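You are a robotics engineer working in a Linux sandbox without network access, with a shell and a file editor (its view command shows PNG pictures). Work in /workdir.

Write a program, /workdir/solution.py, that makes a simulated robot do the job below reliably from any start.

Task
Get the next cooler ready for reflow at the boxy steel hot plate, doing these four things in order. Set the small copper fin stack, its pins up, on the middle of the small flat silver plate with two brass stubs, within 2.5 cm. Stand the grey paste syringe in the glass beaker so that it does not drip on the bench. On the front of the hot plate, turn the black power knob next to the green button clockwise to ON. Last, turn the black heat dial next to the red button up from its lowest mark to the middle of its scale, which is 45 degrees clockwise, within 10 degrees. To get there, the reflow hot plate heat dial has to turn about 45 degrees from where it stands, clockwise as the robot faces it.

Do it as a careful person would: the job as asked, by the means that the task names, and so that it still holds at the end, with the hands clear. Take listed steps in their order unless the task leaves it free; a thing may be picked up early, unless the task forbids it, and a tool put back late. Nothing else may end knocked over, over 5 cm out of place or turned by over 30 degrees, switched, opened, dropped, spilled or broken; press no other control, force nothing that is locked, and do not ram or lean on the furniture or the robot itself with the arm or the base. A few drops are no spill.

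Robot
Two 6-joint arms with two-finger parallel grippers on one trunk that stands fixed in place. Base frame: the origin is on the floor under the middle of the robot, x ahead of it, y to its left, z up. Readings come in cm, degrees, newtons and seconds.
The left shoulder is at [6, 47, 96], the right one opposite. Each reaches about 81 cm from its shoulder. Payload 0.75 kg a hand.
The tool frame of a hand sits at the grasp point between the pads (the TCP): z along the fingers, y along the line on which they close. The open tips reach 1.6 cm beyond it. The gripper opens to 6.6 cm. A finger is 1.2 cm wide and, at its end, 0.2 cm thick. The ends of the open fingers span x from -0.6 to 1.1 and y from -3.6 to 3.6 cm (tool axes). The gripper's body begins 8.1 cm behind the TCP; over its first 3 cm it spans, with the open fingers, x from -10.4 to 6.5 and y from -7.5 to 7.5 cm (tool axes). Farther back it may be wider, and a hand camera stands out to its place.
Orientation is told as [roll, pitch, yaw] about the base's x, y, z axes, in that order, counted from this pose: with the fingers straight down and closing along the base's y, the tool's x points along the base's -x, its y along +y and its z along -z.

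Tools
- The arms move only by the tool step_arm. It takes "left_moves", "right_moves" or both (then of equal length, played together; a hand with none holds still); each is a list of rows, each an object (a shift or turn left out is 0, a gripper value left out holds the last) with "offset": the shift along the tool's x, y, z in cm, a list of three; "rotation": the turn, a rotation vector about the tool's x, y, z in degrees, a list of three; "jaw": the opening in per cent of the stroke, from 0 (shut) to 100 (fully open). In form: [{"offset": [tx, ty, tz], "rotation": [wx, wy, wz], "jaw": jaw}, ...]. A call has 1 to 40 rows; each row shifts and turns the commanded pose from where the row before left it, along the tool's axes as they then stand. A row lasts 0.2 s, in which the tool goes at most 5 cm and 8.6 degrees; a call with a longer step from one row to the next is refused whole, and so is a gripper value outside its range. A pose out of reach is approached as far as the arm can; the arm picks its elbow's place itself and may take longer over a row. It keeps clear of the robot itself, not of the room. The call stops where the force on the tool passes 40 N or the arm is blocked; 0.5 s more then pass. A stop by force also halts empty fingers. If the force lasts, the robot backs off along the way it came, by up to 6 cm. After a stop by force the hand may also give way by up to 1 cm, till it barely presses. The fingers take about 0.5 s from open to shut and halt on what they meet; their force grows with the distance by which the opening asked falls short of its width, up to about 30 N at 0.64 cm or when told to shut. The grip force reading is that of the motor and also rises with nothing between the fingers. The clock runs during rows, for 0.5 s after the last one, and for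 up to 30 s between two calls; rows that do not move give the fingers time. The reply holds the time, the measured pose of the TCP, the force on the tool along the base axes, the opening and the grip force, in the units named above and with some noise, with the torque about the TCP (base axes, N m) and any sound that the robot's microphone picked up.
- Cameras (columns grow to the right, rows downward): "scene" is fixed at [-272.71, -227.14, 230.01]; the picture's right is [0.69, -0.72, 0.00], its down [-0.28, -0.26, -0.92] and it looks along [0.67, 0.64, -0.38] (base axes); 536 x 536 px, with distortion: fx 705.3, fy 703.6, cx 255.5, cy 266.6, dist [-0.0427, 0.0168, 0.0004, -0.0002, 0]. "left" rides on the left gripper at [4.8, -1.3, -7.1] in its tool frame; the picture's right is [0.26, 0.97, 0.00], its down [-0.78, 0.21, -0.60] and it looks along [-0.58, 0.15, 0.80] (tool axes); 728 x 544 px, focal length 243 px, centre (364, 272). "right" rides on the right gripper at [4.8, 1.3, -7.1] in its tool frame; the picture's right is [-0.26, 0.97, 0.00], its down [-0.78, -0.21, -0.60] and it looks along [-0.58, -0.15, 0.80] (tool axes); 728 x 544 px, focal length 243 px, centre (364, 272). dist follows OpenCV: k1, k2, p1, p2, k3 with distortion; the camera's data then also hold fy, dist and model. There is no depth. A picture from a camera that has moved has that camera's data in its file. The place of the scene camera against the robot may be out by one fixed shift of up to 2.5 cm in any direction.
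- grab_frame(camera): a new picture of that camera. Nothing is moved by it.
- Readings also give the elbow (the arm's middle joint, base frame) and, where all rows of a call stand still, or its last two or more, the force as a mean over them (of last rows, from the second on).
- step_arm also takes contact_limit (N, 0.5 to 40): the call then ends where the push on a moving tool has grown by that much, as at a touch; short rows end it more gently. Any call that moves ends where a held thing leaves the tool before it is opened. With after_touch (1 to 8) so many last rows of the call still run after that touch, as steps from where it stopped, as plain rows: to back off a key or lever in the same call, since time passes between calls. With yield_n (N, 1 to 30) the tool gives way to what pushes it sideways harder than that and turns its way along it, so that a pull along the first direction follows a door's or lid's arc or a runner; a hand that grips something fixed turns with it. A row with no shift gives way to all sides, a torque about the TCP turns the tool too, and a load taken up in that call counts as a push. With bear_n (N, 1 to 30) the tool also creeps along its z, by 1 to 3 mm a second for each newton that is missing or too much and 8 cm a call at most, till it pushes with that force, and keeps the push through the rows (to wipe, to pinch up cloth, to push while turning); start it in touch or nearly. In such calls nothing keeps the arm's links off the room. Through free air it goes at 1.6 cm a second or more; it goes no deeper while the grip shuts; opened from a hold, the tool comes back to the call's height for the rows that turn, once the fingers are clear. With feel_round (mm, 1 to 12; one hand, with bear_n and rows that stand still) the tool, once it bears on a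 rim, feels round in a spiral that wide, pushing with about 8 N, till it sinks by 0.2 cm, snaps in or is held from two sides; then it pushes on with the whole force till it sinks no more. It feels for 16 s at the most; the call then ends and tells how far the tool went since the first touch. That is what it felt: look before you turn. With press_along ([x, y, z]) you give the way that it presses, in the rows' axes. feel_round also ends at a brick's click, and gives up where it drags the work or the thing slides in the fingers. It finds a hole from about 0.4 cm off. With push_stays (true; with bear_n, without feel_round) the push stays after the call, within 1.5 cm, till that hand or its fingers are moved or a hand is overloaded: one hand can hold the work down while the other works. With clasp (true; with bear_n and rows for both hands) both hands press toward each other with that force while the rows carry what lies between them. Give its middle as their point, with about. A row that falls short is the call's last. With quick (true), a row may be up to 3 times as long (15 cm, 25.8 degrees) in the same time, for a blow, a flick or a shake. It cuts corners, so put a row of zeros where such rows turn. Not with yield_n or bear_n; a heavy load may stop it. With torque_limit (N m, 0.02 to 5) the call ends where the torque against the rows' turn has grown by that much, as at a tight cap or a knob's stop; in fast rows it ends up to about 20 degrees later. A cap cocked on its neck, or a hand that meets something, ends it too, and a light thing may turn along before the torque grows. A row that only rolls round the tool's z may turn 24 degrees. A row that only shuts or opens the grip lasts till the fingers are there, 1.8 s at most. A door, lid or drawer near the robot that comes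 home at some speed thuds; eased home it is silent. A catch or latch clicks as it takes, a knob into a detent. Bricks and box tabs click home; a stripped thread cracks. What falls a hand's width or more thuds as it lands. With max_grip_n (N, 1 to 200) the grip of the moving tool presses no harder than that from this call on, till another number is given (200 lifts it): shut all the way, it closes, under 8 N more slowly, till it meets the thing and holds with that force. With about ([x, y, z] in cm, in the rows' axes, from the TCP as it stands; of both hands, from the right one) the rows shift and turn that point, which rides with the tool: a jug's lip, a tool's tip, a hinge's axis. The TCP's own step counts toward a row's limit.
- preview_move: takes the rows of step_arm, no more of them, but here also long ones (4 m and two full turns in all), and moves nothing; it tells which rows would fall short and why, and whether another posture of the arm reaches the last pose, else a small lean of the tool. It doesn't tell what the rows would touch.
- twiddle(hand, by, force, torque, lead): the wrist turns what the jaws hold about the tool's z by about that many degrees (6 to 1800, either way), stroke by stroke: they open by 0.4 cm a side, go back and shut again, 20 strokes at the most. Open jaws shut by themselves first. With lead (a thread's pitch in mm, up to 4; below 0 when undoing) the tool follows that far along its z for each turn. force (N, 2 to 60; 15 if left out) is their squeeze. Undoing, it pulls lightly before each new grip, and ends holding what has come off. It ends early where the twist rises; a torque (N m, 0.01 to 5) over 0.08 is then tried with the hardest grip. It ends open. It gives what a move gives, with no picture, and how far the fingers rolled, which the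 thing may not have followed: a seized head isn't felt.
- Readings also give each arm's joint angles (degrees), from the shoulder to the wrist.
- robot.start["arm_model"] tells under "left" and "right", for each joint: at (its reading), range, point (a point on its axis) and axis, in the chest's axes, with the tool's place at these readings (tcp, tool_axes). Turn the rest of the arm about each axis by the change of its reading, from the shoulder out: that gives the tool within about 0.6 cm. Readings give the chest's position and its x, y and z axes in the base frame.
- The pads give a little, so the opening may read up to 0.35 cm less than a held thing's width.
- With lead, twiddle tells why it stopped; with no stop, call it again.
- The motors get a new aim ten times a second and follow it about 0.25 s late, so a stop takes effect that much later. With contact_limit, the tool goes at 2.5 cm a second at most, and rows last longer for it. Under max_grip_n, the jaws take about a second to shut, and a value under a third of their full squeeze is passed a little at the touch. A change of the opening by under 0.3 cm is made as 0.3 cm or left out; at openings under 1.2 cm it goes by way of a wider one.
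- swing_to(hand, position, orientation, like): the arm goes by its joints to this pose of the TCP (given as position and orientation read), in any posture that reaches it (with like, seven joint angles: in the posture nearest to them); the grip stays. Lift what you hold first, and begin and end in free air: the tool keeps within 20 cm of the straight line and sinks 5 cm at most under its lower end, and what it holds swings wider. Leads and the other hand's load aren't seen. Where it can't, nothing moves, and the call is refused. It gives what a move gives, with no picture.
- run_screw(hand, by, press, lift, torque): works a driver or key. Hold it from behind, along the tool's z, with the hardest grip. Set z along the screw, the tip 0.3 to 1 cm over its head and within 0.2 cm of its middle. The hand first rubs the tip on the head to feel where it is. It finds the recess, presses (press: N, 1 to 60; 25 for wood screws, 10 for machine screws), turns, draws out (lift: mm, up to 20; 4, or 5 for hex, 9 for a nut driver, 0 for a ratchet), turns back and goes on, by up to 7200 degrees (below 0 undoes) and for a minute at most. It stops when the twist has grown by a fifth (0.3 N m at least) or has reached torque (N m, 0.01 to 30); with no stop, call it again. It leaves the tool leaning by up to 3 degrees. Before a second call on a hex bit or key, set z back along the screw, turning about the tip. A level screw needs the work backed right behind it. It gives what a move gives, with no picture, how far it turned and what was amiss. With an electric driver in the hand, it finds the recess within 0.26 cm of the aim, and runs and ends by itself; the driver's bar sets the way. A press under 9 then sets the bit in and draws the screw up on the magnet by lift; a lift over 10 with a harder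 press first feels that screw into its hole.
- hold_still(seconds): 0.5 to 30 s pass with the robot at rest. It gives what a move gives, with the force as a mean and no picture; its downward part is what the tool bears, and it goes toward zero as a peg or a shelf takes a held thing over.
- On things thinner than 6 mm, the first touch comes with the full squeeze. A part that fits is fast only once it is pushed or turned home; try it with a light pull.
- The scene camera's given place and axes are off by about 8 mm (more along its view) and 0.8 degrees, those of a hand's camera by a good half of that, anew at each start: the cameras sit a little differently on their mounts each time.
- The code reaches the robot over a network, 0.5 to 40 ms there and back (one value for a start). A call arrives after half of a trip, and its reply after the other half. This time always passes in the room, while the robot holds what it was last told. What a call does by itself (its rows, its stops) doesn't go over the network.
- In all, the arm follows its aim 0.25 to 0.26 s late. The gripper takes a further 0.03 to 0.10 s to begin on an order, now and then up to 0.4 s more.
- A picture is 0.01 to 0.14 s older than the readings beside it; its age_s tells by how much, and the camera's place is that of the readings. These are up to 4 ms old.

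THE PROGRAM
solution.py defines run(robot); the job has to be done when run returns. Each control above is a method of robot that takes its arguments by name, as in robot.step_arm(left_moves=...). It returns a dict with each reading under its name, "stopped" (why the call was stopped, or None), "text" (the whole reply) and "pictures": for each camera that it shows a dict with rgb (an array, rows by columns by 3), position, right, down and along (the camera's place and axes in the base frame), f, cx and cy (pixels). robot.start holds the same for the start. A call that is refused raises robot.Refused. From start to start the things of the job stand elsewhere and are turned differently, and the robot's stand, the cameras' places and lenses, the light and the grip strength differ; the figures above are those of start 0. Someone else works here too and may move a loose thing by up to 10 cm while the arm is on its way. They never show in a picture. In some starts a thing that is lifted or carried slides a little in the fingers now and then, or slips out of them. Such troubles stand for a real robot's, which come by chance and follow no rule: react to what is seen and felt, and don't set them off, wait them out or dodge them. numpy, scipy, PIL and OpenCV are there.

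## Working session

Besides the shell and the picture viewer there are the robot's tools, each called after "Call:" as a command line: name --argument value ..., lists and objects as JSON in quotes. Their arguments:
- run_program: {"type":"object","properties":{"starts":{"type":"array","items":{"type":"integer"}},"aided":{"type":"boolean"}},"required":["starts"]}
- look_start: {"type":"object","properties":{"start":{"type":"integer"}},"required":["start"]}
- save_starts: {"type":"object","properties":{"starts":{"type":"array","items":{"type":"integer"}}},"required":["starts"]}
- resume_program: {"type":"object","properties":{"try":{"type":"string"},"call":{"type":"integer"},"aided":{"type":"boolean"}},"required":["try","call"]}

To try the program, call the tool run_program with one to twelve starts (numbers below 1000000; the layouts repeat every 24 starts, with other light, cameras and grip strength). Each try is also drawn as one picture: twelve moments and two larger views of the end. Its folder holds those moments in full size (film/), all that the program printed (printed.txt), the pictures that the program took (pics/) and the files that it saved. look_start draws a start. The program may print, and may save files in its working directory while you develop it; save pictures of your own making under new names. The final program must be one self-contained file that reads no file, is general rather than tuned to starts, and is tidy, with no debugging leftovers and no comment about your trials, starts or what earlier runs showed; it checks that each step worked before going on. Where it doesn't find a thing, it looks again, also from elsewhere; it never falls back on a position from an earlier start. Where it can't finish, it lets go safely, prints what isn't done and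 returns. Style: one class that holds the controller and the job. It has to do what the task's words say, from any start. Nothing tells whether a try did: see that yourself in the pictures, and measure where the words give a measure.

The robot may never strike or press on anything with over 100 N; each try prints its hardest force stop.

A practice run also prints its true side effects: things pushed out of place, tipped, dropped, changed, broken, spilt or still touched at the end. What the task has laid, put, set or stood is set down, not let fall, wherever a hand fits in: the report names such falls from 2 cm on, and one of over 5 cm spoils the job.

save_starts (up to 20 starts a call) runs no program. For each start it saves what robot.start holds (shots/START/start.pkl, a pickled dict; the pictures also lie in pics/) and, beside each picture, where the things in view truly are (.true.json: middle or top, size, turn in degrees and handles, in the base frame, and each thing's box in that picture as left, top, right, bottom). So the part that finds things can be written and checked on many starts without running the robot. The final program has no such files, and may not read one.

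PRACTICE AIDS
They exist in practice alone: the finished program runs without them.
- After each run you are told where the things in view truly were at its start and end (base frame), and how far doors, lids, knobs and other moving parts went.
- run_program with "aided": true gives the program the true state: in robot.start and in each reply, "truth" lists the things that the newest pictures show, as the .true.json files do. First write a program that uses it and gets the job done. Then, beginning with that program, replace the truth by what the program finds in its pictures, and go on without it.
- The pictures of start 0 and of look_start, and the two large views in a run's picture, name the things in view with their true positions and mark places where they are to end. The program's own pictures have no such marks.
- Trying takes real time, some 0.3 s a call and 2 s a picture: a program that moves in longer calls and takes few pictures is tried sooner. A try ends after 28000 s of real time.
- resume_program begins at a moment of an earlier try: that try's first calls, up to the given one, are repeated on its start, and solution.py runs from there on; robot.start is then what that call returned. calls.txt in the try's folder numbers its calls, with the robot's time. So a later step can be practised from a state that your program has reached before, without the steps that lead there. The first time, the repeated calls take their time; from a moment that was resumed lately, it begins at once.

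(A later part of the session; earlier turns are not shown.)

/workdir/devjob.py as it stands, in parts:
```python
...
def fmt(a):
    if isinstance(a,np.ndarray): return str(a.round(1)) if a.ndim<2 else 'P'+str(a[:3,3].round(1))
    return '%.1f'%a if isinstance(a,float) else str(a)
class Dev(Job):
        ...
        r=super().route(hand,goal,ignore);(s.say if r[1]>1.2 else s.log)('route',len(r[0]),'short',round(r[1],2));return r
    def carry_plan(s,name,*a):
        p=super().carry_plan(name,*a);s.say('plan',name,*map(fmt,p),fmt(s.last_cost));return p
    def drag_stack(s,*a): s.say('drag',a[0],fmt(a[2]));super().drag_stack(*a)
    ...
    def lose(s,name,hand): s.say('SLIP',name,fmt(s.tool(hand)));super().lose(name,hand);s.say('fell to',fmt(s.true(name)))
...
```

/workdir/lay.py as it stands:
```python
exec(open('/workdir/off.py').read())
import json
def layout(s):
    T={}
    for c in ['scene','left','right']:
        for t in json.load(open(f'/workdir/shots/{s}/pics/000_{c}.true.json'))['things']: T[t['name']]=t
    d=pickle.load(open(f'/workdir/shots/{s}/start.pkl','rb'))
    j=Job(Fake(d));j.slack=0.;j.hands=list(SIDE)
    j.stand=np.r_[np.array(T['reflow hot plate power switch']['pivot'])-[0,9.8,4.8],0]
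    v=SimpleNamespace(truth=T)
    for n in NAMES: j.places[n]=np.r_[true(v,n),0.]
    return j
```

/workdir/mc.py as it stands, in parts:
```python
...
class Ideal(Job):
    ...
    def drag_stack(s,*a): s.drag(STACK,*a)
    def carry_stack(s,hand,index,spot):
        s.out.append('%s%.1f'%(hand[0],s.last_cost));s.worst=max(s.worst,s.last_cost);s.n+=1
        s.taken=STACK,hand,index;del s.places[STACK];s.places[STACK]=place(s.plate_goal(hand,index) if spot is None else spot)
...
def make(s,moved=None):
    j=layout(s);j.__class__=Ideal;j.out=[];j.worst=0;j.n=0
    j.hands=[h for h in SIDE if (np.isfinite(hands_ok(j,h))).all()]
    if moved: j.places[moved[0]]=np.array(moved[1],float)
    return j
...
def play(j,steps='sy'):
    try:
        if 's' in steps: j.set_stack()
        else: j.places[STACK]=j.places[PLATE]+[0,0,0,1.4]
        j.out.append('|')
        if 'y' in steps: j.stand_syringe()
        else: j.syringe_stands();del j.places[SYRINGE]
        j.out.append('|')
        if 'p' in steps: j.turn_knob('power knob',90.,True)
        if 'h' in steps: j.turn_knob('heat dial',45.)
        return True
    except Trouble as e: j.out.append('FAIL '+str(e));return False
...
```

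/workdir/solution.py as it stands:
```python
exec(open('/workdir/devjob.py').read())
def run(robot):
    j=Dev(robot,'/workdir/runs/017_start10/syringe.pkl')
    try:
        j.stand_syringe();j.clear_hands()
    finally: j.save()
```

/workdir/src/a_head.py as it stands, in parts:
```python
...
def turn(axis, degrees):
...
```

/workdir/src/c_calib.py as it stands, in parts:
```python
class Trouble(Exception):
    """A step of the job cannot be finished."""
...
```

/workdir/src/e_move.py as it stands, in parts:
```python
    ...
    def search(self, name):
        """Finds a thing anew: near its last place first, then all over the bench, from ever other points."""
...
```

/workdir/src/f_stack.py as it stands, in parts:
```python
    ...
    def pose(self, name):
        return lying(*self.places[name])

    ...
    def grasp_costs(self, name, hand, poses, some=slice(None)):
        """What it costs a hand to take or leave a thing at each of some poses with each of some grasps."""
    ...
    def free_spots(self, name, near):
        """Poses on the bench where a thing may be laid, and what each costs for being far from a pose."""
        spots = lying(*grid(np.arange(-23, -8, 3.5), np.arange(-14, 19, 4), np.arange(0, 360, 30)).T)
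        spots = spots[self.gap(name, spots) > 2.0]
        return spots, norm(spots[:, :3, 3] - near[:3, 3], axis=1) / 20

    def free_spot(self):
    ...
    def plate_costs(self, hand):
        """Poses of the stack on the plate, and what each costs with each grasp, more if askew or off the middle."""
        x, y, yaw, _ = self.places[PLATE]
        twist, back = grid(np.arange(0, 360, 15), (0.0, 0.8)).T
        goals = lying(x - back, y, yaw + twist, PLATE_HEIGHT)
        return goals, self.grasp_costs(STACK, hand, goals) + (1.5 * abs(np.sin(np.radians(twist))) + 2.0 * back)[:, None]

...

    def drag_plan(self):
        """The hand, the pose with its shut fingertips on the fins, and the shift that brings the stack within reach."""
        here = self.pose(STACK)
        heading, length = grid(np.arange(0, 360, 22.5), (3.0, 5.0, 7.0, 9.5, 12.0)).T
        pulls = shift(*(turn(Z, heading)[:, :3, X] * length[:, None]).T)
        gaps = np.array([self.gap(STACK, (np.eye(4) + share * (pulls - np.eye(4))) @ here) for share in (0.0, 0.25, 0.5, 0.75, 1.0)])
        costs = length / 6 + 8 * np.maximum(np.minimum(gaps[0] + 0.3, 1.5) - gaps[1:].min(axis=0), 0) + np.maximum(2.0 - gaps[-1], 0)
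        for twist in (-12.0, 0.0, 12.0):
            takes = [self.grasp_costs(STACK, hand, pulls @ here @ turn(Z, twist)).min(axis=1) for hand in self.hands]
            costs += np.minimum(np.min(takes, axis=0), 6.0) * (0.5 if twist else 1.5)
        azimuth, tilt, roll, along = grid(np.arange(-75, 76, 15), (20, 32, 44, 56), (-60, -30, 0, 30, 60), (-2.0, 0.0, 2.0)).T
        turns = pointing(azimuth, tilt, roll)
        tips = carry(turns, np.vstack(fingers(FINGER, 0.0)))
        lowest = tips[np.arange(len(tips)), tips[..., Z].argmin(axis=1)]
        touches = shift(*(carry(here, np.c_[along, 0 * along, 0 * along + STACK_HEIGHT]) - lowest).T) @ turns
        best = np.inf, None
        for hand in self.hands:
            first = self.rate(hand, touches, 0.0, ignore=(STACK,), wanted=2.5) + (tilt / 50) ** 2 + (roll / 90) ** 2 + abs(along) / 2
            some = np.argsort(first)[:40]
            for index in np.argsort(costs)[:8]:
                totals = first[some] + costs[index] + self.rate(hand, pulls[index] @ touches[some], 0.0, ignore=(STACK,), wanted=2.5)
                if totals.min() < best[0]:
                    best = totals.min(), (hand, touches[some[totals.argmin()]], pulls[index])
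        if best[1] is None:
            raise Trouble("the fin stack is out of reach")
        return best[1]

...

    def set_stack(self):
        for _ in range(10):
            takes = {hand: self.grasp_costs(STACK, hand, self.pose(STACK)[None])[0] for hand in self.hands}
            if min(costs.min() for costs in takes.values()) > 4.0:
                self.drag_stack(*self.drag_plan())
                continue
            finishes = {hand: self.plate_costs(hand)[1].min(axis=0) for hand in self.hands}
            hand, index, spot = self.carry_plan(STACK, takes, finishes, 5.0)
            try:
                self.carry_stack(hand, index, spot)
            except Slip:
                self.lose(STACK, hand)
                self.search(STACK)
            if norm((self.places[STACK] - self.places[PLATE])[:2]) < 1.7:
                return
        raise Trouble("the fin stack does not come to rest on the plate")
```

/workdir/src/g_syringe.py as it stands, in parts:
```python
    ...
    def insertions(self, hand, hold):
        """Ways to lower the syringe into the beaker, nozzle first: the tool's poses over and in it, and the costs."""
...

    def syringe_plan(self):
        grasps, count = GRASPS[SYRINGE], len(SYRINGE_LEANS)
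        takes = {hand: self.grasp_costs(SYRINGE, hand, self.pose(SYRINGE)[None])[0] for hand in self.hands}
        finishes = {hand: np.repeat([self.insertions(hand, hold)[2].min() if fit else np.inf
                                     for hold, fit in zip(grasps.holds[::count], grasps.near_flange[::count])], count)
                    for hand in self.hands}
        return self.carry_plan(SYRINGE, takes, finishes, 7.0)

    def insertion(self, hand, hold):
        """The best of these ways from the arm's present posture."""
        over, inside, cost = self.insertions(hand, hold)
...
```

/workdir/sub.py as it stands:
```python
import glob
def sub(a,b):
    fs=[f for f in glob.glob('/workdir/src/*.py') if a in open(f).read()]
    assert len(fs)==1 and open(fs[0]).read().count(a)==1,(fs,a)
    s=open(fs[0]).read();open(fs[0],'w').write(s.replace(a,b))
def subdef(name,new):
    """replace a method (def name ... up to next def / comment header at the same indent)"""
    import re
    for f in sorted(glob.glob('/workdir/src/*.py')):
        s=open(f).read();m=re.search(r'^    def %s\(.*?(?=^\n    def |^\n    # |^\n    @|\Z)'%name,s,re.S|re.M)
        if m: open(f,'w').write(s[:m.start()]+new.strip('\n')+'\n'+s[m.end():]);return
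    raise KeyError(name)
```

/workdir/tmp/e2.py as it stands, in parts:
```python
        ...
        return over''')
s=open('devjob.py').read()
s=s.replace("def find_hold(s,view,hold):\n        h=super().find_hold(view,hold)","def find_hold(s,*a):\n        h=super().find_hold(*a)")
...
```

```bash
cd /workdir; cat > tmp/e4.py <<'E'
from sub import *
subdef('carry_plan','''
    def take_costs(self, name, poses, some=slice(None)):
        """These costs for all hands."""
        return np.array([self.grasp_costs(name, hand, poses, some) for hand in self.hands])

    def carry_plan(self, name, takes, finishes, fair):
        """Chooses a hand and a grasp from what each costs now and at the goal, or gives None.

        Where none is fair at both ends, the way may lead over free spots on which the thing is gripped anew;
        the first of them is then given too.
        """
        onward, own = finishes, GRASPS[name].costs
        spots, detours = self.free_spots(name, self.pose(name))
        if (takes + finishes).min() > fair and len(spots):
            some = np.union1d(np.argsort(takes)[:, :10], np.argsort(finishes + own)[:, :20])
            anew = np.full((len(self.hands), len(spots), len(own)), np.inf)
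            anew[..., some] = self.take_costs(name, spots, some)
            for _ in range(3):
                relays = anew - own + ((anew + onward[:, None]).min(axis=(0, 2)) + detours + 3.0)[:, None]
                onward = np.minimum(finishes, relays.min(axis=1))
        best = which, index = np.unravel_index((takes + onward).argmin(), takes.shape)
        self.last_cost = (takes + onward)[best]
        if not np.isfinite(takes[best] + onward[best]):
            return None
        return self.hands[which], index, spots[relays[which, :, index].argmin()] if onward[best] < finishes[best] else None
''')
sub('''        spots = spots[self.gap(name, spots) > 2.0]
        return spots, norm(spots[:, :3, 3] - near[:3, 3], axis=1) / 20
''','''        gaps = self.gap(name, spots)
        costs = norm(spots[:, :3, 3] - near[:3, 3], axis=1) / 20 + 2 * np.maximum(2.4 - gaps, 0)
        return spots[gaps > 1.2], costs[gaps > 1.2]
''')
sub('''and what each costs for being far from a pose."""''','''and what each costs for being tight or far from a pose."""''')
sub('''    def drag_plan(self):''','''    def drag_plan(self, finishes):''')
sub('''            takes = [self.grasp_costs(STACK, hand, pulls @ here @ turn(Z, twist)).min(axis=1) for hand in self.hands]
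            costs += np.minimum(np.min(takes, axis=0), 6.0) * (0.5 if twist else 1.5)
''','''            takes = self.take_costs(STACK, pulls @ here @ turn(Z, twist))
            costs += np.minimum(takes.min(axis=(0, 2)), 6.0) * (0.5 if twist else 1.5)
            costs += np.minimum((takes + finishes[:, None]).min(axis=(0, 2)), 10.0) / 10
''')
subdef('set_stack','''
    def set_stack(self):
        for _ in range(10):
            takes = self.take_costs(STACK, self.pose(STACK)[None])[:, 0]
            finishes = np.array([self.plate_costs(hand)[1].min(axis=0) for hand in self.hands])
            if not np.isfinite(finishes).any():
                raise Trouble("the cold plate is out of reach")
            if takes.min() > 4.0 or (plan := self.carry_plan(STACK, takes, finishes, 5.0)) is None:
                self.drag_stack(*self.drag_plan(finishes))
                continue
            try:
                self.carry_stack(*plan)
            except Slip:
                self.lose(STACK, plan[0])
                self.search(STACK)
            if norm((self.places[STACK] - self.places[PLATE])[:2]) < 1.7:
                return
        raise Trouble("the fin stack does not come to rest on the plate")
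''')
subdef('syringe_plan','''
    def syringe_plan(self):
        grasps, count = GRASPS[SYRINGE], len(SYRINGE_LEANS)
        finishes = [[self.insertions(hand, hold)[2].min() if fit else np.inf
                     for hold, fit in zip(grasps.holds[::count], grasps.near_flange[::count])] for hand in self.hands]
        takes = self.take_costs(SYRINGE, self.pose(SYRINGE)[None])[:, 0]
        if (plan := self.carry_plan(SYRINGE, takes, np.repeat(finishes, count, axis=1), 7.0)) is None:
            raise Trouble("the syringe cannot be brought to the beaker")
        return plan
''')
s=open('devjob.py').read()
s=s.replace("*map(fmt,p),fmt(s.last_cost))","*map(fmt,p or []),fmt(s.last_cost))")
open('devjob.py','w').write(s)
E
PYTHONPATH=. python3 tmp/e4.py; cat tmp/mc1.txt | tail -n +4
cat > tmp/t44.py <<'E'
__name__='x';exec(open('/workdir/mc.py').read())
for s,p in ((23,[-11,-13.3,41,0]),(19,[-11.6,-7.3,72.1,0]),(19,[-8.9,-9.8,63.9,0])):
    t=time.time();j=make(s,(STACK,p));play(j,'s');print(s,*j.out,time.time()-t)
E
python3 tmp/t44.py
```

```text
1 [-13.0, 16.2, 50.2, 0.0] drag[-8.  8.] l1.5 | | tl18:13.1 pl98:7.4
plate failed 0 of 48 moves 75 554 s
23 r13.6 l4.5 | | 7.977480888366699
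19 r7.6 l0.1 | | 5.182626485824585
19 r6.7 l0.1 | | 5.081156015396118
```

```bash
cd /workdir; cat > tmp/t45.py <<'E'
__name__='x';exec(open('/workdir/mc.py').read())
for s in range(24):
    t=time.time();j=make(s);play(j,'syph');print(s,*j.out,'%.0f'%(time.time()-t),flush=True)
E
(timeout 560 python3 mc.py stack 2 96 > tmp/mc1.txt) & (timeout 560 python3 tmp/t45.py > tmp/mc2.txt) ; wait; cat tmp/mc1.txt tmp/mc2.txt
```

```text
23 [-13.0, -13.0, 20.4, 0.0] r14.9 l4.5 | |
stack failed 0 of 96 moves 128 274 s
0 drag[-12.   0.] r5.5 l0.9 | r6.2 | tr55:8.0 tr92:3.7 tr45:2.1 9
1 drag[-8.  8.] l0.8 | r5.0 | tl46:11.3 tl92:7.2 tr45:2.0 10
2 r6.6 r1.2 | r2.8 | tr55:6.0 tr92:3.6 tr45:1.9 10
3 l1.0 | l3.6 | tl92:3.4 tr45:2.0 7
4 drag[-7.  7.] l0.1 | r3.4 | tl92:3.7 tl9:14.0 tr45:10.7 13
5 l2.0 | l2.8 | tl37:4.4 tl92:2.3 tr45:1.8 11
6 l0.7 | r4.6 | tl92:5.1 tr45:2.6 6
7 r3.0 | r3.4 | tl55:10.6 pl98:3.0 tr45:1.8 6
8 l0.4 | l3.6 | tl92:4.5 tl45:3.1 7
9 l2.2 | l2.8 | tl92:3.7 tl9:11.0 tr45:7.6 9
10 l0.7 | r3.3 | tl46:7.3 tr92:3.8 tr45:1.8 7
11 r2.1 | r2.8 | tl55:4.5 tl92:2.4 tr45:1.7 8
12 r2.5 | r3.7 | tl55:9.3 tr92:6.2 tr45:1.5 6
13 l0.6 | l2.9 | tl92:3.6 tr45:5.0 10
14 drag[-5.  5.] l1.3 | r3.3 | tl55:4.4 tl92:2.3 tr45:1.7 15
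15 drag[-12.   0.] l1.4 | r9.3 | tr55:8.0 tr92:3.7 tr45:2.2 9
16 l0.6 | r2.8 | tl74:5.4 tl92:2.3 tr45:1.7 6
17 r2.3 | r4.6 | tr55:7.6 tr92:3.1 tr45:1.5 5
18 drag[-7.  0.] l0.4 | r3.4 | tl92:4.8 tr45:1.5 9
19 drag[-4. -4.] r5.9 l0.1 | r3.9 | tl64:8.0 tr92:4.0 tr45:1.9 16
20 l4.2 | l3.9 | tl55:9.4 tl92:6.3 tr45:3.0 7
21 drag[-9. -4.] r2.8 | r3.6 | tl46:7.5 tr92:3.8 tr45:6.7 8
22 l0.4 | l2.8 | tl92:3.5 tl45:3.3 7
23 r6.3 l2.2 | r3.5 | tl92:5.1 tr45:2.2 13
```

```bash
cd /workdir; cp tmp/sol_full.py solution.py; cat solution.py
```

```text
exec(open('/workdir/devjob.py').read())
def run(robot):
    j=Dev(robot)
    try: j.run()
    finally: j.save()
```

Call:
run_program --starts '[23,26,27,29,30,31,32,34,35,36,39,43]' --aided true

```text
start 23: the simulator could not run this start; take another

start 26: the program ran to its end; ended at 559 s after 276 calls; force stops 0; side effects: none; picture: runs/021_start26/film.png
truly, at the start (base frame, cm): pasted fin stack middle [47.8, -26.6, 86.1], turned -170.0 degrees; dull cold plate middle [43.2, 5.5, 85.7], turned -73.0 degrees; paste syringe middle [35.6, -12.7, 85.9], turned 141.0 degrees; glass beaker middle [35.0, -29.7, 89.7], turned 90.0 degrees; reflow hot plate power switch middle [56.8, -5.2, 89.8], turned to 0.0 degrees (shut 0.0, open 90.0); reflow hot plate heat dial middle [56.8, -25.8, 91.0], turned to 0.0 degrees (shut 0.0, open 90.0); contact thermometer middle [42.5, -42.1, 86.2], turned 70.0 degrees; reflow hot plate stop button middle [57.3, -18.4, 89.8], slid to -0.0 (shut 0.0, open 0.4); reflow hot plate start button middle [57.3, -12.8, 89.8], slid to -0.0 (shut 0.0, open 0.4)
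truly, at the end (base frame, cm): pasted fin stack middle [42.9, 6.4, 87.5], turned -89.0 degrees; dull cold plate middle [43.2, 5.5, 85.7], turned -73.0 degrees; paste syringe middle [35.3, -29.7, 90.7], turned 94.0 degrees; glass beaker middle [35.0, -29.7, 89.7], turned 90.0 degrees; reflow hot plate power switch middle [56.8, -5.2, 89.8], turned to 90.0 degrees (shut 0.0, open 90.0); reflow hot plate heat dial middle [56.8, -25.8, 91.0], turned to 44.9 degrees (shut 0.0, open 90.0); contact thermometer middle [42.5, -42.1, 86.2], turned 70.0 degrees; new filter cartridge middle [45.0, 42.0, 87.0], turned -87.0 degrees; fume extractor filter door middle [63.2, 39.5, 100.6], turned to 0.0 degrees (shut 0.0, open 110.0); unbrazed chamber middle [44.1, 68.5, 85.2], turned -85.0 degrees; fume extractor power switch middle [62.8, 46.0, 91.0], turned to 0.0 degrees (shut 0.0, open 90.0)
truly, parts that move: reflow hot plate power switch turns from 0 (shut) to 90 (open) degrees: 0 at the start, 0 to 90 on the way, 90 at the end; reflow hot plate heat dial turns from 0 (shut) to 90 (open) degrees: 0 at the start, 0 to 44.9 on the way, 44.9 at the end; reflow hot plate stop button slides from 0 (shut) to 4 (open) mm: -0 at the start, -0 to -0 on the way, -0 at the end; reflow hot plate start button slides from 0 (shut) to 4 (open) mm: -0 at the start, -0 to -0 on the way, -0 at the end; fume extractor filter door turns from 0 (shut) to 110 (open) degrees: 0 at the start, 0 to 0 on the way, 0 at the end; fume extractor power switch turns from 0 (shut) to 90 (open) degrees: 0 at the start, 0 to 0 on the way, 0 at the end; soldering bench solder drawer slides from 0 (shut) to 384 (open) mm: 0 at the start, 0 to 0 on the way, 0 at the end; soldering bench fins drawer slides from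 0 (shut) to 384 (open) mm: 0 at the start, 0 to 0 on the way, 0 at the end
46 plan fin stack right 6 P[-9. -6.  0.] 6.5
76 plan fin stack right 12 None 1.2
97 find cold plate 1 None true [-15.   21.4 -73. ] 0.61
115 stack off by 0.1
115 plan syringe right 84 None 2.8
161 flange [-22.  -14.5  10.7] 0.74 true [-22.6 -14.7   5.7  94.   90. ]
175 STOP stopped in row 8 (right hand): the arm was blocked P[-3.3  9.4  5.6]
183 twist power knob right 18-92 cost 5.8 -> 0.0 True
200 STOP stopped in row 10 (right hand): the arm was blocke P[-3.5  9.6  5.6]
208 twist power knob right 17-92 cost 5.7 -> 0.0 True
224 STOP stopped in row 18 (right hand): the held thing lef P[-4.1 10.8  6.4]
230 twist power knob right 18-92 cost 5.6 -> 33.7 True
252 twist power knob right 33-92 cost 4.6 -> 90.0 True
273 twist heat dial right 0-45 cost 1.9 -> 44.9 True
276 real 1283 s, cpu 149, clock 559

start 27: the simulator could not run this start; take another

start 29: the simulator could not run this start; take another

start 30: the program ran to its end; ended at 382 s after 172 calls; force stops 0; side effects: none; picture: runs/021_start30/film.png
truly, at the start (base frame, cm): pasted fin stack middle [36.3, -2.2, 86.1], turned 90.0 degrees; dull cold plate middle [55.7, 17.4, 85.7], turned 50.0 degrees; paste syringe middle [50.8, -10.6, 85.9], turned -116.0 degrees; glass beaker middle [40.0, -15.6, 89.7], turned 90.0 degrees; reflow hot plate power switch middle [61.8, 9.8, 89.8], turned to 0.0 degrees (shut 0.0, open 90.0); reflow hot plate heat dial middle [61.8, -10.8, 91.0], turned to 0.0 degrees (shut 0.0, open 90.0); contact thermometer middle [47.5, -28.0, 86.2], turned 70.0 degrees; reflow hot plate start button middle [62.3, 2.2, 89.8], slid to -0.0 (shut 0.0, open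 0.4); reflow hot plate stop button middle [62.3, -3.4, 89.8], slid to -0.0 (shut 0.0, open 0.4)
truly, at the end (base frame, cm): pasted fin stack middle [55.0, 16.8, 87.5], turned -144.0 degrees; dull cold plate middle [55.7, 17.4, 85.7], turned 50.0 degrees; paste syringe middle [39.4, -14.8, 90.7], turned -59.0 degrees; glass beaker middle [40.0, -15.5, 89.7], turned 90.0 degrees; reflow hot plate power switch middle [61.8, 9.8, 89.8], turned to 90.0 degrees (shut 0.0, open 90.0); reflow hot plate heat dial middle [61.8, -10.8, 91.0], turned to 42.3 degrees (shut 0.0, open 90.0); contact thermometer middle [47.5, -28.0, 86.2], turned 70.0 degrees; new filter cartridge middle [50.0, 57.0, 87.0], turned -87.0 degrees; fume extractor filter door middle [68.2, 54.5, 100.6], turned to 0.0 degrees (shut 0.0, open 110.0)
truly, parts that move: reflow hot plate power switch turns from 0 (shut) to 90 (open) degrees: 0 at the start, 0 to 90 on the way, 90 at the end; reflow hot plate heat dial turns from 0 (shut) to 90 (open) degrees: 0 at the start, 0 to 42.3 on the way, 42.3 at the end; reflow hot plate start button slides from 0 (shut) to 4 (open) mm: -0 at the start, -0 to -0 on the way, -0 at the end; reflow hot plate stop button slides from 0 (shut) to 4 (open) mm: -0 at the start, -0 to -0 on the way, -0 at the end; fume extractor filter door turns from 0 (shut) to 110 (open) degrees: 0 at the start, 0 to 0 on the way, 0 at the end; soldering bench solder drawer slides from 0 (shut) to 384 (open) mm: 0 at the start, 0 to 0 on the way, 0 at the end; fume extractor power switch turns from 0 (shut) to 90 (open) degrees: 0 at the start, 0 to 0 on the way, 0 at the end; soldering bench fins drawer slides from 0 (shut) to 384 (open) mm: 0 at the start, 0 to 0 on the way, 0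 at the end
46 plan fin stack left 0 None 0.6
81 stack off by 0.2
81 plan syringe right 30 None 4.6
125 flange [-24.1 -13.4  10.7] 0.60 true [-23.5 -14.8   5.7 -59.   72. ]
145 twist power knob left 28-92 cost 4.7 -> 90.0 True
169 twist heat dial right 18-45 cost 2.6 -> 42.3 True
172 real 1089 s, cpu 120, clock 382

start 31: the program ran to its end; ended at 527 s after 263 calls; force stops 0; side effects: none; picture: runs/021_start31/film.png
truly, at the start (base frame, cm): pasted fin stack middle [50.0, -5.1, 86.1], turned 11.0 degrees; dull cold plate middle [53.2, 6.7, 85.7], turned -6.0 degrees; paste syringe middle [42.9, 5.1, 85.9], turned 93.0 degrees; glass beaker middle [36.9, -17.6, 89.7], turned -88.0 degrees; reflow hot plate power switch middle [61.8, 9.8, 89.8], turned to 0.0 degrees (shut 0.0, open 90.0); reflow hot plate heat dial middle [61.8, -10.8, 91.0], turned to 0.0 degrees (shut 0.0, open 90.0); contact thermometer middle [47.5, -31.6, 86.2], turned 70.0 degrees; reflow hot plate stop button middle [62.3, -3.4, 89.8], slid to -0.0 (shut 0.0, open 0.4); reflow hot plate start button middle [62.3, 2.2, 89.8], slid to -0.0 (shut 0.0, open 0.4)
truly, at the end (base frame, cm): pasted fin stack middle [52.3, 6.7, 87.5], turned 174.0 degrees; dull cold plate middle [53.2, 6.7, 85.7], turned -6.0 degrees; paste syringe middle [36.8, -17.9, 90.7], turned -59.0 degrees; glass beaker middle [36.9, -17.6, 89.7], turned -88.0 degrees; reflow hot plate power switch middle [61.8, 9.8, 89.8], turned to 90.0 degrees (shut 0.0, open 90.0); reflow hot plate heat dial middle [61.8, -10.8, 91.0], turned to 45.3 degrees (shut 0.0, open 90.0); contact thermometer middle [47.5, -31.6, 86.2], turned 70.0 degrees; new filter cartridge middle [50.0, 57.0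, 87.0], turned -87.0 degrees; fume extractor filter door middle [68.2, 54.5, 100.6], turned to 0.0 degrees (shut 0.0, open 110.0)
truly, parts that move: reflow hot plate power switch turns from 0 (shut) to 90 (open) degrees: 0 at the start, 0 to 90 on the way, 90 at the end; reflow hot plate heat dial turns from 0 (shut) to 90 (open) degrees: 0 at the start, 0 to 45.3 on the way, 45.3 at the end; reflow hot plate stop button slides from 0 (shut) to 4 (open) mm: -0 at the start, -0 to -0 on the way, -0 at the end; reflow hot plate start button slides from 0 (shut) to 4 (open) mm: -0 at the start, -0 to -0 on the way, -0 at the end; fume extractor filter door turns from 0 (shut) to 110 (open) degrees: 0 at the start, 0 to 0 on the way, 0 at the end; soldering bench solder drawer slides from 0 (shut) to 384 (open) mm: 0 at the start, 0 to 0 on the way, 0 at the end
46 plan fin stack right 15 None 2.8
64 in-hand jump fin stack [ 0.2 -0.  -0. ] [ 5.1 -1.6  5.1] z 9.6
64 STOP stopped in row 7 (right hand): the held thing left P[-14.9  -1.4   9.6]
64 SLIP fin stack P[-14.9  -1.4   9.6]
70 fell to [-14.1  -2.9   1.1  53.    0. ]
77 plan fin stack right 9 P[-16.  -6.   0.] 4.3
104 plan fin stack left 30 None 0.7
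140 find fin stack 1 [ -9.8   6.7 174.2   1.4] true [-10.6   6.7   2.5 174.    0. ] 0.95
140 stack off by 0.1
140 plan syringe right 85 None 3.3
183 flange [-26.2 -18.8  10.7] 0.49 true [-26.1 -17.9   5.7 -59.   90. ]
205 twist power knob left 18-55 cost 10.5 -> 51.5 True
235 push power knob left 21-98 cost 3.3 -> 90.0 True
260 twist heat dial right 9-45 cost 1.8 -> 45.3 True
263 real 1252 s, cpu 174, clock 527

start 32: the program ran to its end; ended at 218 s after 145 calls; force stops 0; side effects: none; picture: runs/021_start32/film.png
truly, at the start (base frame, cm): pasted fin stack middle [54.9, 33.4, 86.1], turned 0.0 degrees; dull cold plate middle [55.1, 44.6, 85.7], turned 166.0 degrees; paste syringe middle [44.9, 36.5, 85.9], turned 79.0 degrees; glass beaker middle [39.3, 19.5, 89.7], turned 175.0 degrees; force stand middle [-143.1, 17.2, 97.5], turned -90.0 degrees; reflow hot plate power switch middle [61.8, 39.8, 89.8], turned to 0.0 degrees (shut 0.0, open 90.0); reflow hot plate heat dial middle [61.8, 19.2, 91.0], turned to 0.0 degrees (shut 0.0, open 90.0); hand brush middle [47.0, -72.0, 88.9], turned -85.0 degrees
truly, at the end (base frame, cm): pasted fin stack middle [55.8, 44.3, 87.5], turned -14.0 degrees; dull cold plate middle [55.1, 44.6, 85.7], turned 166.0 degrees; paste syringe middle [39.5, 18.5, 90.7], turned 67.0 degrees; glass beaker middle [39.3, 19.4, 89.7], turned 175.0 degrees; force stand middle [-143.1, 17.2, 97.5], turned -90.0 degrees; reflow hot plate power switch middle [61.8, 39.8, 89.8], turned to 90.0 degrees (shut 0.0, open 90.0); reflow hot plate heat dial middle [61.8, 19.2, 91.0], turned to 44.8 degrees (shut 0.0, open 90.0); hand brush middle [47.0, -72.0, 88.9], turned -85.0 degrees
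truly, parts that move: reflow hot plate power switch turns from 0 (shut) to 90 (open) degrees: 0 at the start, 0 to 90 on the way, 90 at the end; reflow hot plate heat dial turns from 0 (shut) to 90 (open) degrees: 0 at the start, 0 to 44.8 on the way, 44.8 at the end; reflow hot plate stop button slides from 0 (shut) to 4 (open) mm: -0 at the start, -0 to -0 on the way, -0 at the end; reflow hot plate start button slides from 0 (shut) to 4 (open) mm: -0 at the start, -0 to -0 on the way, -0 at the end; soldering bench solder drawer slides from 0 (shut) to 384 (open) mm: 0 at the start, 0 to 0 on the way, 0 at the end; fume extractor filter door turns from 0 (shut) to 110 (open) degrees: 0 at the start, 0 to 0 on the way, 0 at the end
29 plan fin stack left 27 None 0.4
59 stack off by 0.2
59 plan syringe left 28 None 3.6
101 flange [-22.9 -13.   10.7] 0.61 true [-23.4 -11.5   5.7  67.   75. ]
120 twist power knob left 9-92 cost 5.1 -> 90.0 True
142 twist heat dial left 18-45 cost 3.0 -> 44.8 True
145 real 375 s, cpu 55, clock 218

start 34: the simulator could not run this start; take another

start 35: the program did not end by itself; ended at 271 s after 172 calls; force stops 0; side effects: none; picture: runs/021_start35/film.png
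truly, at the start (base frame, cm): pasted fin stack middle [50.1, 1.4, 86.1], turned -114.0 degrees; dull cold plate middle [38.5, 12.0, 85.7], turned 171.0 degrees; paste syringe middle [35.6, -4.7, 85.9], turned -47.0 degrees; glass beaker middle [34.4, -20.9, 89.7], turned 27.0 degrees; reflow hot plate power switch middle [56.8, 4.8, 89.8], turned to 0.0 degrees (shut 0.0, open 90.0); reflow hot plate heat dial middle [56.8, -15.8, 91.0], turned to 0.0 degrees (shut 0.0, open 90.0); reflow hot plate stop button middle [57.4, -8.4, 89.8], slid to -0.0 (shut 0.0, open 0.4); contact thermometer middle [49.4, -28.6, 86.2], turned 70.0 degrees; reflow hot plate start button middle [57.4, -2.7, 89.8], slid to -0.0 (shut 0.0, open 0.4)
truly, at the end (base frame, cm): dull cold plate middle [38.5, 12.0, 85.7], turned 171.0 degrees; paste syringe middle [34.2, -21.1, 90.7], turned 33.0 degrees; glass beaker middle [34.4, -20.9, 89.7], turned 27.0 degrees; reflow hot plate power switch middle [56.8, 4.8, 89.8], turned to 90.0 degrees (shut 0.0, open 90.0); reflow hot plate heat dial middle [56.8, -15.8, 91.0], turned to 0.0 degrees (shut 0.0, open 90.0); reflow hot plate start button middle [57.4, -2.7, 89.8], slid to -0.0 (shut 0.0, open 0.4); reflow hot plate stop button middle [57.4, -8.4, 89.8], slid to -0.0 (shut 0.0, open 0.4); contact thermometer middle [49.4, -28.6, 86.2], turned 70.0 degrees; soldering bench solder drawer middle [48.7, -22.4, 63.8], slid to 0.0 (shut 0.0, open 38.4)
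truly, parts that move: reflow hot plate power switch turns from 0 (shut) to 90 (open) degrees: 0 at the start, 0 to 90 on the way, 90 at the end; reflow hot plate heat dial turns from 0 (shut) to 90 (open) degrees: 0 at the start, 0 to 0 on the way, 0 at the end; reflow hot plate stop button slides from 0 (shut) to 4 (open) mm: -0 at the start, -0 to -0 on the way, -0 at the end; reflow hot plate start button slides from 0 (shut) to 4 (open) mm: -0 at the start, -0 to -0 on the way, -0 at the end; fume extractor filter door turns from 0 (shut) to 110 (open) degrees: 0 at the start, 0 to 0 on the way, 0 at the end; fume extractor power switch turns from 0 (shut) to 90 (open) degrees: 0 at the start, 0 to 0 on the way, 0 at the end; fume extractor fan turns from 0 (shut) to 360 (open) degrees: 0 at the start, 0 to 0 on the way, 0 at the end; soldering bench solder drawer slides from 0 (shut) to 384 (open) mm: 0 at the start, 0 to 0 on the way, 0 at the end
46 plan fin stack right 12 None 2.1
84 stack off by 0.4
84 plan syringe right 84 None 2.8
128 flange [-24.5 -16.   10.7] 0.63 true [-23.7 -16.1   5.7  33.   90. ]
149 twist power knob left 18-55 cost 4.6 -> 54.7 True
171 twist power knob left 56-92 cost 2.4 -> 90.0 True

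start 36: the simulator could not run this start; take another

start 39: the program ran to its end; ended at 457 s after 227 calls; force stops 0; side effects: none; picture: runs/021_start39/film.png
truly, at the start (base frame, cm): pasted fin stack middle [60.9, -6.4, 86.1], turned 145.0 degrees; dull cold plate middle [52.9, 5.9, 85.7], turned 17.0 degrees; paste syringe middle [63.8, -20.2, 85.9], turned -106.0 degrees; glass beaker middle [44.7, -23.5, 89.7], turned -68.0 degrees; force stand middle [-138.1, -27.8, 97.5], turned -90.0 degrees; reflow hot plate power switch middle [66.8, -5.2, 89.8], turned to 0.0 degrees (shut 0.0, open 90.0); reflow hot plate heat dial middle [66.8, -25.8, 91.0], turned to 0.0 degrees (shut 0.0, open 90.0); reflow hot plate stop button middle [67.3, -18.4, 89.8], slid to -0.0 (shut 0.0, open 0.4)
truly, at the end (base frame, cm): pasted fin stack middle [51.9, 5.4, 87.5], turned -164.0 degrees; dull cold plate middle [52.9, 5.9, 85.7], turned 17.0 degrees; paste syringe middle [44.2, -23.2, 90.7], turned -60.0 degrees; glass beaker middle [44.7, -23.5, 89.7], turned -68.0 degrees; force stand middle [-138.1, -27.8, 97.5], turned -90.0 degrees; reflow hot plate power switch middle [66.8, -5.2, 89.8], turned to 90.0 degrees (shut 0.0, open 90.0); reflow hot plate heat dial middle [66.8, -25.8, 91.0], turned to 45.0 degrees (shut 0.0, open 90.0); new filter cartridge middle [55.0, 42.0, 87.0], turned -87.0 degrees; contact thermometer middle [62.0, -38.6, 86.2], turned 70.0 degrees
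truly, parts that move: reflow hot plate power switch turns from 0 (shut) to 90 (open) degrees: 0 at the start, 0 to 90 on the way, 90 at the end; reflow hot plate heat dial turns from 0 (shut) to 90 (open) degrees: 0 at the start, 0 to 45 on the way, 45 at the end; reflow hot plate stop button slides from 0 (shut) to 4 (open) mm: -0 at the start, -0 to -0 on the way, -0 at the end; reflow hot plate start button slides from 0 (shut) to 4 (open) mm: -0 at the start, -0 to -0 on the way, -0 at the end; fume extractor filter door turns from 0 (shut) to 110 (open) degrees: 0 at the start, 0 to 0 on the way, 0 at the end; fume extractor power switch turns from 0 (shut) to 90 (open) degrees: 0 at the start, 0 to 0 on the way, 0 at the end; soldering bench solder drawer slides from 0 (shut) to 384 (open) mm: 0 at the start, 0 to 0 on the way, 0 at the end
46 drag right P[-12.   0.   0.]
73 plan fin stack left 33 None 1.7
113 stack off by 0.3
113 plan syringe right 34 None 9.9
156 flange [-24.3  -6.6  10.7] 0.54 true [-23.7  -8.2   5.7 -60.   70. ]
178 twist power knob right 28-64 cost 8.1 -> 63.2 True
202 twist power knob right 82-92 cost 3.7 -> 90.0 True
224 twist heat dial right 9-45 cost 2.2 -> 45.0 True
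227 real 1210 s, cpu 145, clock 457

start 43: the program ran to its end; ended at 540 s after 258 calls; force stops 0; side effects: none; picture: runs/021_start43/film.png
truly, at the start (base frame, cm): pasted fin stack middle [57.3, -6.3, 86.1], turned 71.0 degrees; dull cold plate middle [46.6, 11.1, 85.7], turned -77.0 degrees; paste syringe middle [45.5, -7.7, 85.9], turned -147.0 degrees; glass beaker middle [42.0, -21.8, 89.7], turned 156.0 degrees; force stand middle [-143.1, -17.8, 97.5], turned -90.0 degrees; reflow hot plate power switch middle [61.8, 4.8, 89.8], turned to 0.0 degrees (shut 0.0, open 90.0); reflow hot plate heat dial middle [61.8, -15.8, 91.0], turned to 0.0 degrees (shut 0.0, open 90.0); contact thermometer middle [55.9, -28.6, 86.2], turned 70.0 degrees; reflow hot plate stop button middle [62.3, -8.4, 89.8], slid to -0.0 (shut 0.0, open 0.4); reflow hot plate start button middle [62.3, -2.8, 89.8], slid to -0.0 (shut 0.0, open 0.4)
truly, at the end (base frame, cm): pasted fin stack middle [46.6, 12.0, 87.5], turned -75.0 degrees; dull cold plate middle [46.6, 11.1, 85.7], turned -77.0 degrees; paste syringe middle [42.2, -22.5, 90.7], turned 129.0 degrees; glass beaker middle [42.0, -21.8, 89.7], turned 155.0 degrees; force stand middle [-143.1, -17.8, 97.5], turned -90.0 degrees; reflow hot plate power switch middle [61.8, 4.8, 89.8], turned to 90.0 degrees (shut 0.0, open 90.0); reflow hot plate heat dial middle [61.8, -15.8, 91.0], turned to 45.0 degrees (shut 0.0, open 90.0); new filter cartridge middle [50.0, 52.0, 87.0], turned -87.0 degrees; contact thermometer middle [55.9, -28.6, 86.2], turned 70.0 degrees; fume extractor filter door middle [68.2, 49.5, 100.6], turned to 0.0 degrees (shut 0.0, open 110.0)
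truly, parts that move: reflow hot plate power switch turns from 0 (shut) to 90 (open) degrees: 0 at the start, 0 to 90 on the way, 90 at the end; reflow hot plate heat dial turns from 0 (shut) to 90 (open) degrees: 0 at the start, 0 to 45 on the way, 45 at the end; reflow hot plate stop button slides from 0 (shut) to 4 (open) mm: -0 at the start, -0 to -0 on the way, -0 at the end; reflow hot plate start button slides from 0 (shut) to 4 (open) mm: -0 at the start, -0 to -0 on the way, -0 at the end; fume extractor filter door turns from 0 (shut) to 110 (open) degrees: 0 at the start, 0 to 0 on the way, 0 at the end; soldering bench solder drawer slides from 0 (shut) to 384 (open) mm: 0 at the start, 0 to 0 on the way, 0 at the end; soldering bench fins drawer slides from 0 (shut) to 384 (open) mm: 0 at the start, 0 to 0 on the way, 0 at the end; fume extractor power switch turns from 0 (shut) to 90 (open) degrees: 0 at the start, 0 to 0 on the way, 0 at the end
46 drag right P[-3.5 -3.5  0. ]
69 plan fin stack right 9 P[-23.   6.   0.] 5.8
100 plan fin stack left 6 None 0.1
102 moved fin stack [-23.    6.    1.1] [-19.9   5.6   1.1] hand P[-24.2   6.6   8.2]
103 moved fin stack [-19.9   5.6   1.1] [-14.8   5.    1.1] hand P[-24.1   6.5   8. ]
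111 plan fin stack left 12 None 1.6
143 find cold plate 1 [-16.5  17.8 103.3   0. ] true [-16.5  17.  -77. ] 0.94
143 stack off by 0.2
143 plan syringe right 28 None 3.8
191 flange [-19.7 -18.4  10.7] 0.62 true [-20.7 -17.5   5.7 129.   73. ]
212 twist power knob left 9-46 cost 7.8 -> 44.7 True
233 twist power knob left 72-92 cost 5.2 -> 90.0 True
255 twist heat dial right 9-45 cost 1.9 -> 45.0 True
258 real 1306 s, cpu 162, clock 540
```

```bash
cd /workdir; free -m; dmesg 2>/dev/null | tail -5; ls runs/ | grep 021; ls -la runs/021_start35; tail -3 runs/021_start35/printed.txt; tail -3 runs/021_start35/calls.txt; tail -2 runs/021_start35/log.txt | cut -c1-200; df -h /workdir | tail -1; du -sh runs
```

```text
               total        used        free      shared  buff/cache   available
Mem:            3984         333        3498          13         374        3651
Swap:              0           0           0
021_start23
021_start26
021_start27
021_start29
021_start30
021_start31
021_start32
021_start34
021_start35
021_start36
021_start39
021_start43
total 8468
drwxr-xr-x  4 agent agent    4096 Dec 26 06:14 .
drwxr-xr-x 65 agent agent    4096 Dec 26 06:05 ..
-rw-r--r--  1 agent agent    3504 Jan  1  1970 calls.txt
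drwxr-xr-x  2 agent agent    4096 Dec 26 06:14 film
-rw-r--r--  1 agent agent 1073180 Jan  1  1970 film.png
-rw-r--r--  1 agent agent   35616 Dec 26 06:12 log.txt
drwxr-xr-x  2 agent agent    4096 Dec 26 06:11 pics
-rw-r--r--  1 agent agent 2517203 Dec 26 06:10 power.pkl
-rw-r--r--  1 agent agent     271 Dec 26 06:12 printed.txt
-rw-r--r--  1 agent agent     112 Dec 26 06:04 solution.py
-rw-r--r--  1 agent agent 2498352 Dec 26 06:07 stack.pkl
-rw-r--r--  1 agent agent 2505042 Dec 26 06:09 syringe.pkl
128 flange [-24.5 -16.   10.7] 0.63 true [-23.7 -16.1   5.7  33.   90. ]
149 twist power knob left 18-55 cost 4.6 -> 54.7 True
171 twist power knob left 56-92 cost 2.4 -> 90.0 True
170 268.4 s step_arm
171 270.0 s step_arm
172 270.7 s step_arm
171 left 2 p [-8.6   7.87  7.47] z [ 0.93  0.18 -0.32] q [ 63.7  49.2  64.9 -81.1  68.1  59.7] F [13.2, -24.6, -7.4] M -0.16 w 6.58 0.0 t 270.0  S 90.0
171 ## twist power knob left 56-92 cost 2.4 -> 90.0 True
/dev/vda        252G  3.9G   78G   5% /
2.3G	runs
```

```bash
cd /workdir; cat lg.sh; awk '$1>=162 && $1<=183' runs/021_start26/log.txt | cut -c1-250
```

```text
#!/bin/bash
# lg.sh run from to : compact log
awk -v a=$2 -v b=$3 '$1>=a && $1<=b' /workdir/runs/$1/log.txt | grep -v ' route \|   off \| snap ' | sed -E 's/ z \[[^]]*\]//; s/ F \[[^]]*\]//; s/ q \[[^]]*\]//; s/ M [-0-9.]+//; s/ t [0-9.]+//; s/ +/ /g; s/\[ /[/g; s/ \]/]/g' | cut -c1-${4:-170}
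162 right 17 p [-7.03 11.93  9.19] z [ 0.75 -0.3  -0.59] q [ 58.6  56.1  37.6 -52.7  81.1  56.5] F [-15.7, -26.9, -1.4] M -0.06 w 6.58 0.0 t 277.7  S 0.0
162    off [ 0.22 -0.29 -0.32] dq [-0.4  1.2 -2.2  0.9  1.4 -1.1]
163 right 1 p [-7.   11.98  9.22] z [ 0.75 -0.3  -0.59] q [ 58.6  56.   37.7 -52.8  80.8  56.3] F [-10.0, -17.7, -0.3] M -0.07 w 6.58 0.1 t 278.9  S 0.0
164 snap right
164 pointer 0.9 true 0.0 0.9180186 0.7 [-0.1 -0.   0.9] [-0.1 -0. ]
165 right 2 p [-6.89 12.11  9.24] z [ 0.76 -0.3  -0.58] q [ 58.6  56.1  37.4 -53.   80.6  56.2] F [-2.7, -4.9, 2.3] M -0.14 w 3.99 0.1 t 286.4  S 0.0
166 right 2 p [-6.25 11.96  8.75] z [ 0.76 -0.29 -0.58] q [ 58.   56.6  37.5 -53.2  79.4  56.4] F [0.2, 2.9, 4.9] M -0.14 w 3.99 0.1 t 287.9  S 0.0
166    off [-0.22  0.2   0.16] dq [ 0.3 -0.1 -0.   0.1  0.1  0. ]
167 right 2 p [-5.17 11.45  7.93] z [ 0.76 -0.29 -0.58] q [ 56.8  57.4  37.6 -53.2  77.8  56.3] F [3.4, 6.9, 5.5] M -0.15 w 3.99 0.1 t 289.4  S 0.0
167    off [-0.    0.04 -0.  ] dq [-0.  -0.1  0.1  0.2 -0.2 -0.1]
168 right 1 p [-4.33 10.9   6.81] z [ 0.76 -0.3  -0.58] q [ 55.9  59.   36.6 -53.5  77.5  56.3] F [-12.1, -16.3, 0.1] M -0.13 w 3.99 0.0 t 290.7  S 0.0
168    off [-0.04 -0.16 -0.47] dq [-0.   0.7 -0.6  0.1  0.7 -0.2]
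169 right 1 p [-3.37 10.79  6.69] z [ 0.77 -0.28 -0.57] q [ 55.1  59.   37.2 -54.1  75.1  57.1] F [7.2, 11.5, 3.4] M -0.15 w 3.99 0.1 t 291.9  S 0.0
169    off [0.07 0.08 0.06] dq [ 0.  -0.   0.1 -0.3 -0.3  0.5]
170 right 2 p [-2.77 10.3   5.59] z [ 0.76 -0.3  -0.57] q [ 54.4  60.6  36.1 -54.2  75.2  56.1] F [-19.8, -26.9, 1.0] M -0.13 w 3.99 0.1 t 293.5  S 0.0
170    off [-0.1  -0.12 -0.47] dq [ 0.1  0.2  0.6 -0.4  0.1  0.1]
171 right 1 p [-2.55 10.52  5.94] z [ 0.77 -0.29 -0.57] q [ 54.3  61.1  34.2 -53.6  75.4  55.1] F [-0.7, -0.3, 2.9] M -0.18 w 3.99 0.1 t 295.0  S 0.0
171    off [ 0.11  0.09 -0.11] dq [-0.   0.6 -0.9  0.1  0.1 -0.7]
172 right 2 p [-2.47 10.28  5.74] z [ 0.76 -0.29 -0.57] q [ 54.1  61.1  34.6 -53.7  75.4  55.4] F [9.4, 17.3, 4.6] M 0.03 w 0.89 25.8 t 296.6  S 18.5
173 right 40 p [-2.52  9.06  5.61] z [ 0.76  0.43 -0.48] q [  42.8   35.4   88.4 -109.6   13.3  161.7] F [10.6, 11.4, -11.0] M 0.12 w 1.0 25.9 t 306.0  S 79.6
174 right 40 p [-3.18  9.4   5.52] z [ 0.76  0.45 -0.47] q [  43.3   35.1   89.8 -117.7   13.5   69. ] F [-3.1, 3.9, -7.1] M 1.09 w 2.01 25.9 t 314.8  S -0.0 heard: click
175 right 40 p [-3.29  9.44  5.56] z [ 0.76  0.45 -0.47] q [  43.4   34.9   89.9 -117.9   13.5   59.2] F [-5.4, -3.5, 4.2] M 0.31 w 2.33 26.1 t 317.1 stopped in row 8 (right hand): the arm was blocked (hand on something outside); the commanded pose i
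175 ## STOP stopped in row 8 (right hand): the arm was blocked P[-3.3  9.4  5.6]
175    off [-0.82  0.59  0.07] dq [  1.4  -0.5  -0.6  16.   -0.8 221.1]
176 right 1 p [-3.31  9.44  5.57] z [ 0.75  0.45 -0.47] q [  43.4   34.9   90.  -117.8   13.5   59.4] F [-5.1, -3.6, 2.7] M 0.33 w 2.29 26.1 t 318.3  S -0.0
177 right 2 p [-3.76  9.62  5.13] z [ 0.75  0.45 -0.49] q [  43.8   35.    90.2 -115.7   13.3   56.4] F [-12.3, -6.2, 0.5] M 0.04 w 3.92 0.0 t 319.8  S -0.0
178 right 3 p [-4.3   8.95  6.94] z [ 0.76  0.46 -0.46] q [  43.7   31.8   93.1 -120.5   13.8   60.9] F [13.0, 10.5, -7.8] M -0.01 w 4.0 0.1 t 321.4  S 0.0
178    off [0.58 0.01 1.08] dq [-0.5 -0.4 -0.7 -2.7 -0.1  2.2]
179 right 2 p [-4.89  8.83  6.16] z [ 0.73  0.46 -0.5 ] q [  43.6   31.6   93.8 -116.7   12.2   57.4] F [11.5, 10.7, -7.2] M -0.04 w 4.0 0.0 t 322.9  S 0.0
179    off [ 0.04 -0.07  0.24] dq [ 0.2 -0.2  0.2  0.2  1.   0. ]
180 right 2 p [-5.88  8.16  6.45] z [ 0.74  0.46 -0.49] q [  44.1   29.5   96.9 -119.5   13.3   60.9] F [14.0, 10.8, -7.0] M 0.1 w 4.0 0.0 t 324.8  S 0.0
180    off [ 0.11 -0.09 -0.14] dq [-0.5  0.1 -0.2 -0.5 -1.1  0.7]
181 right 2 p [-7.1   7.66  7.43] z [ 0.75  0.45 -0.49] q [  45.1   26.7  100.  -117.6   15.    58.8] F [12.7, 9.9, -6.8] M -0.02 w 4.0 0.1 t 355.8  S 0.0
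181    off [0.02 0.08 0.11] dq [ 0.1  0.  -0.3  2.1  0.  -2.4]
182 right 2 p [-8.24  6.91  8.2 ] z [ 0.75  0.45 -0.48] q [  45.4   23.9  103.3 -119.9   15.6   61.5] F [12.9, 11.1, -5.2] M 0.03 w 4.0 0.1 t 357.0  S 0.0
182    off [0.   0.02 0.15] dq [ 0.1 -0.1  0.  -0.1  0.2 -0.1]
183 right 2 p [-8.36  6.93  8.23] z [ 0.75  0.46 -0.48] q [  45.5   23.8  103.8 -121.9   16.    63.7] F [12.2, 11.2, -4.9] M 0.03 w 6.6 0.1 t 358.4  S 0.0
183 ## twist power knob right 18-92 cost 5.8 -> 0.0 True
```

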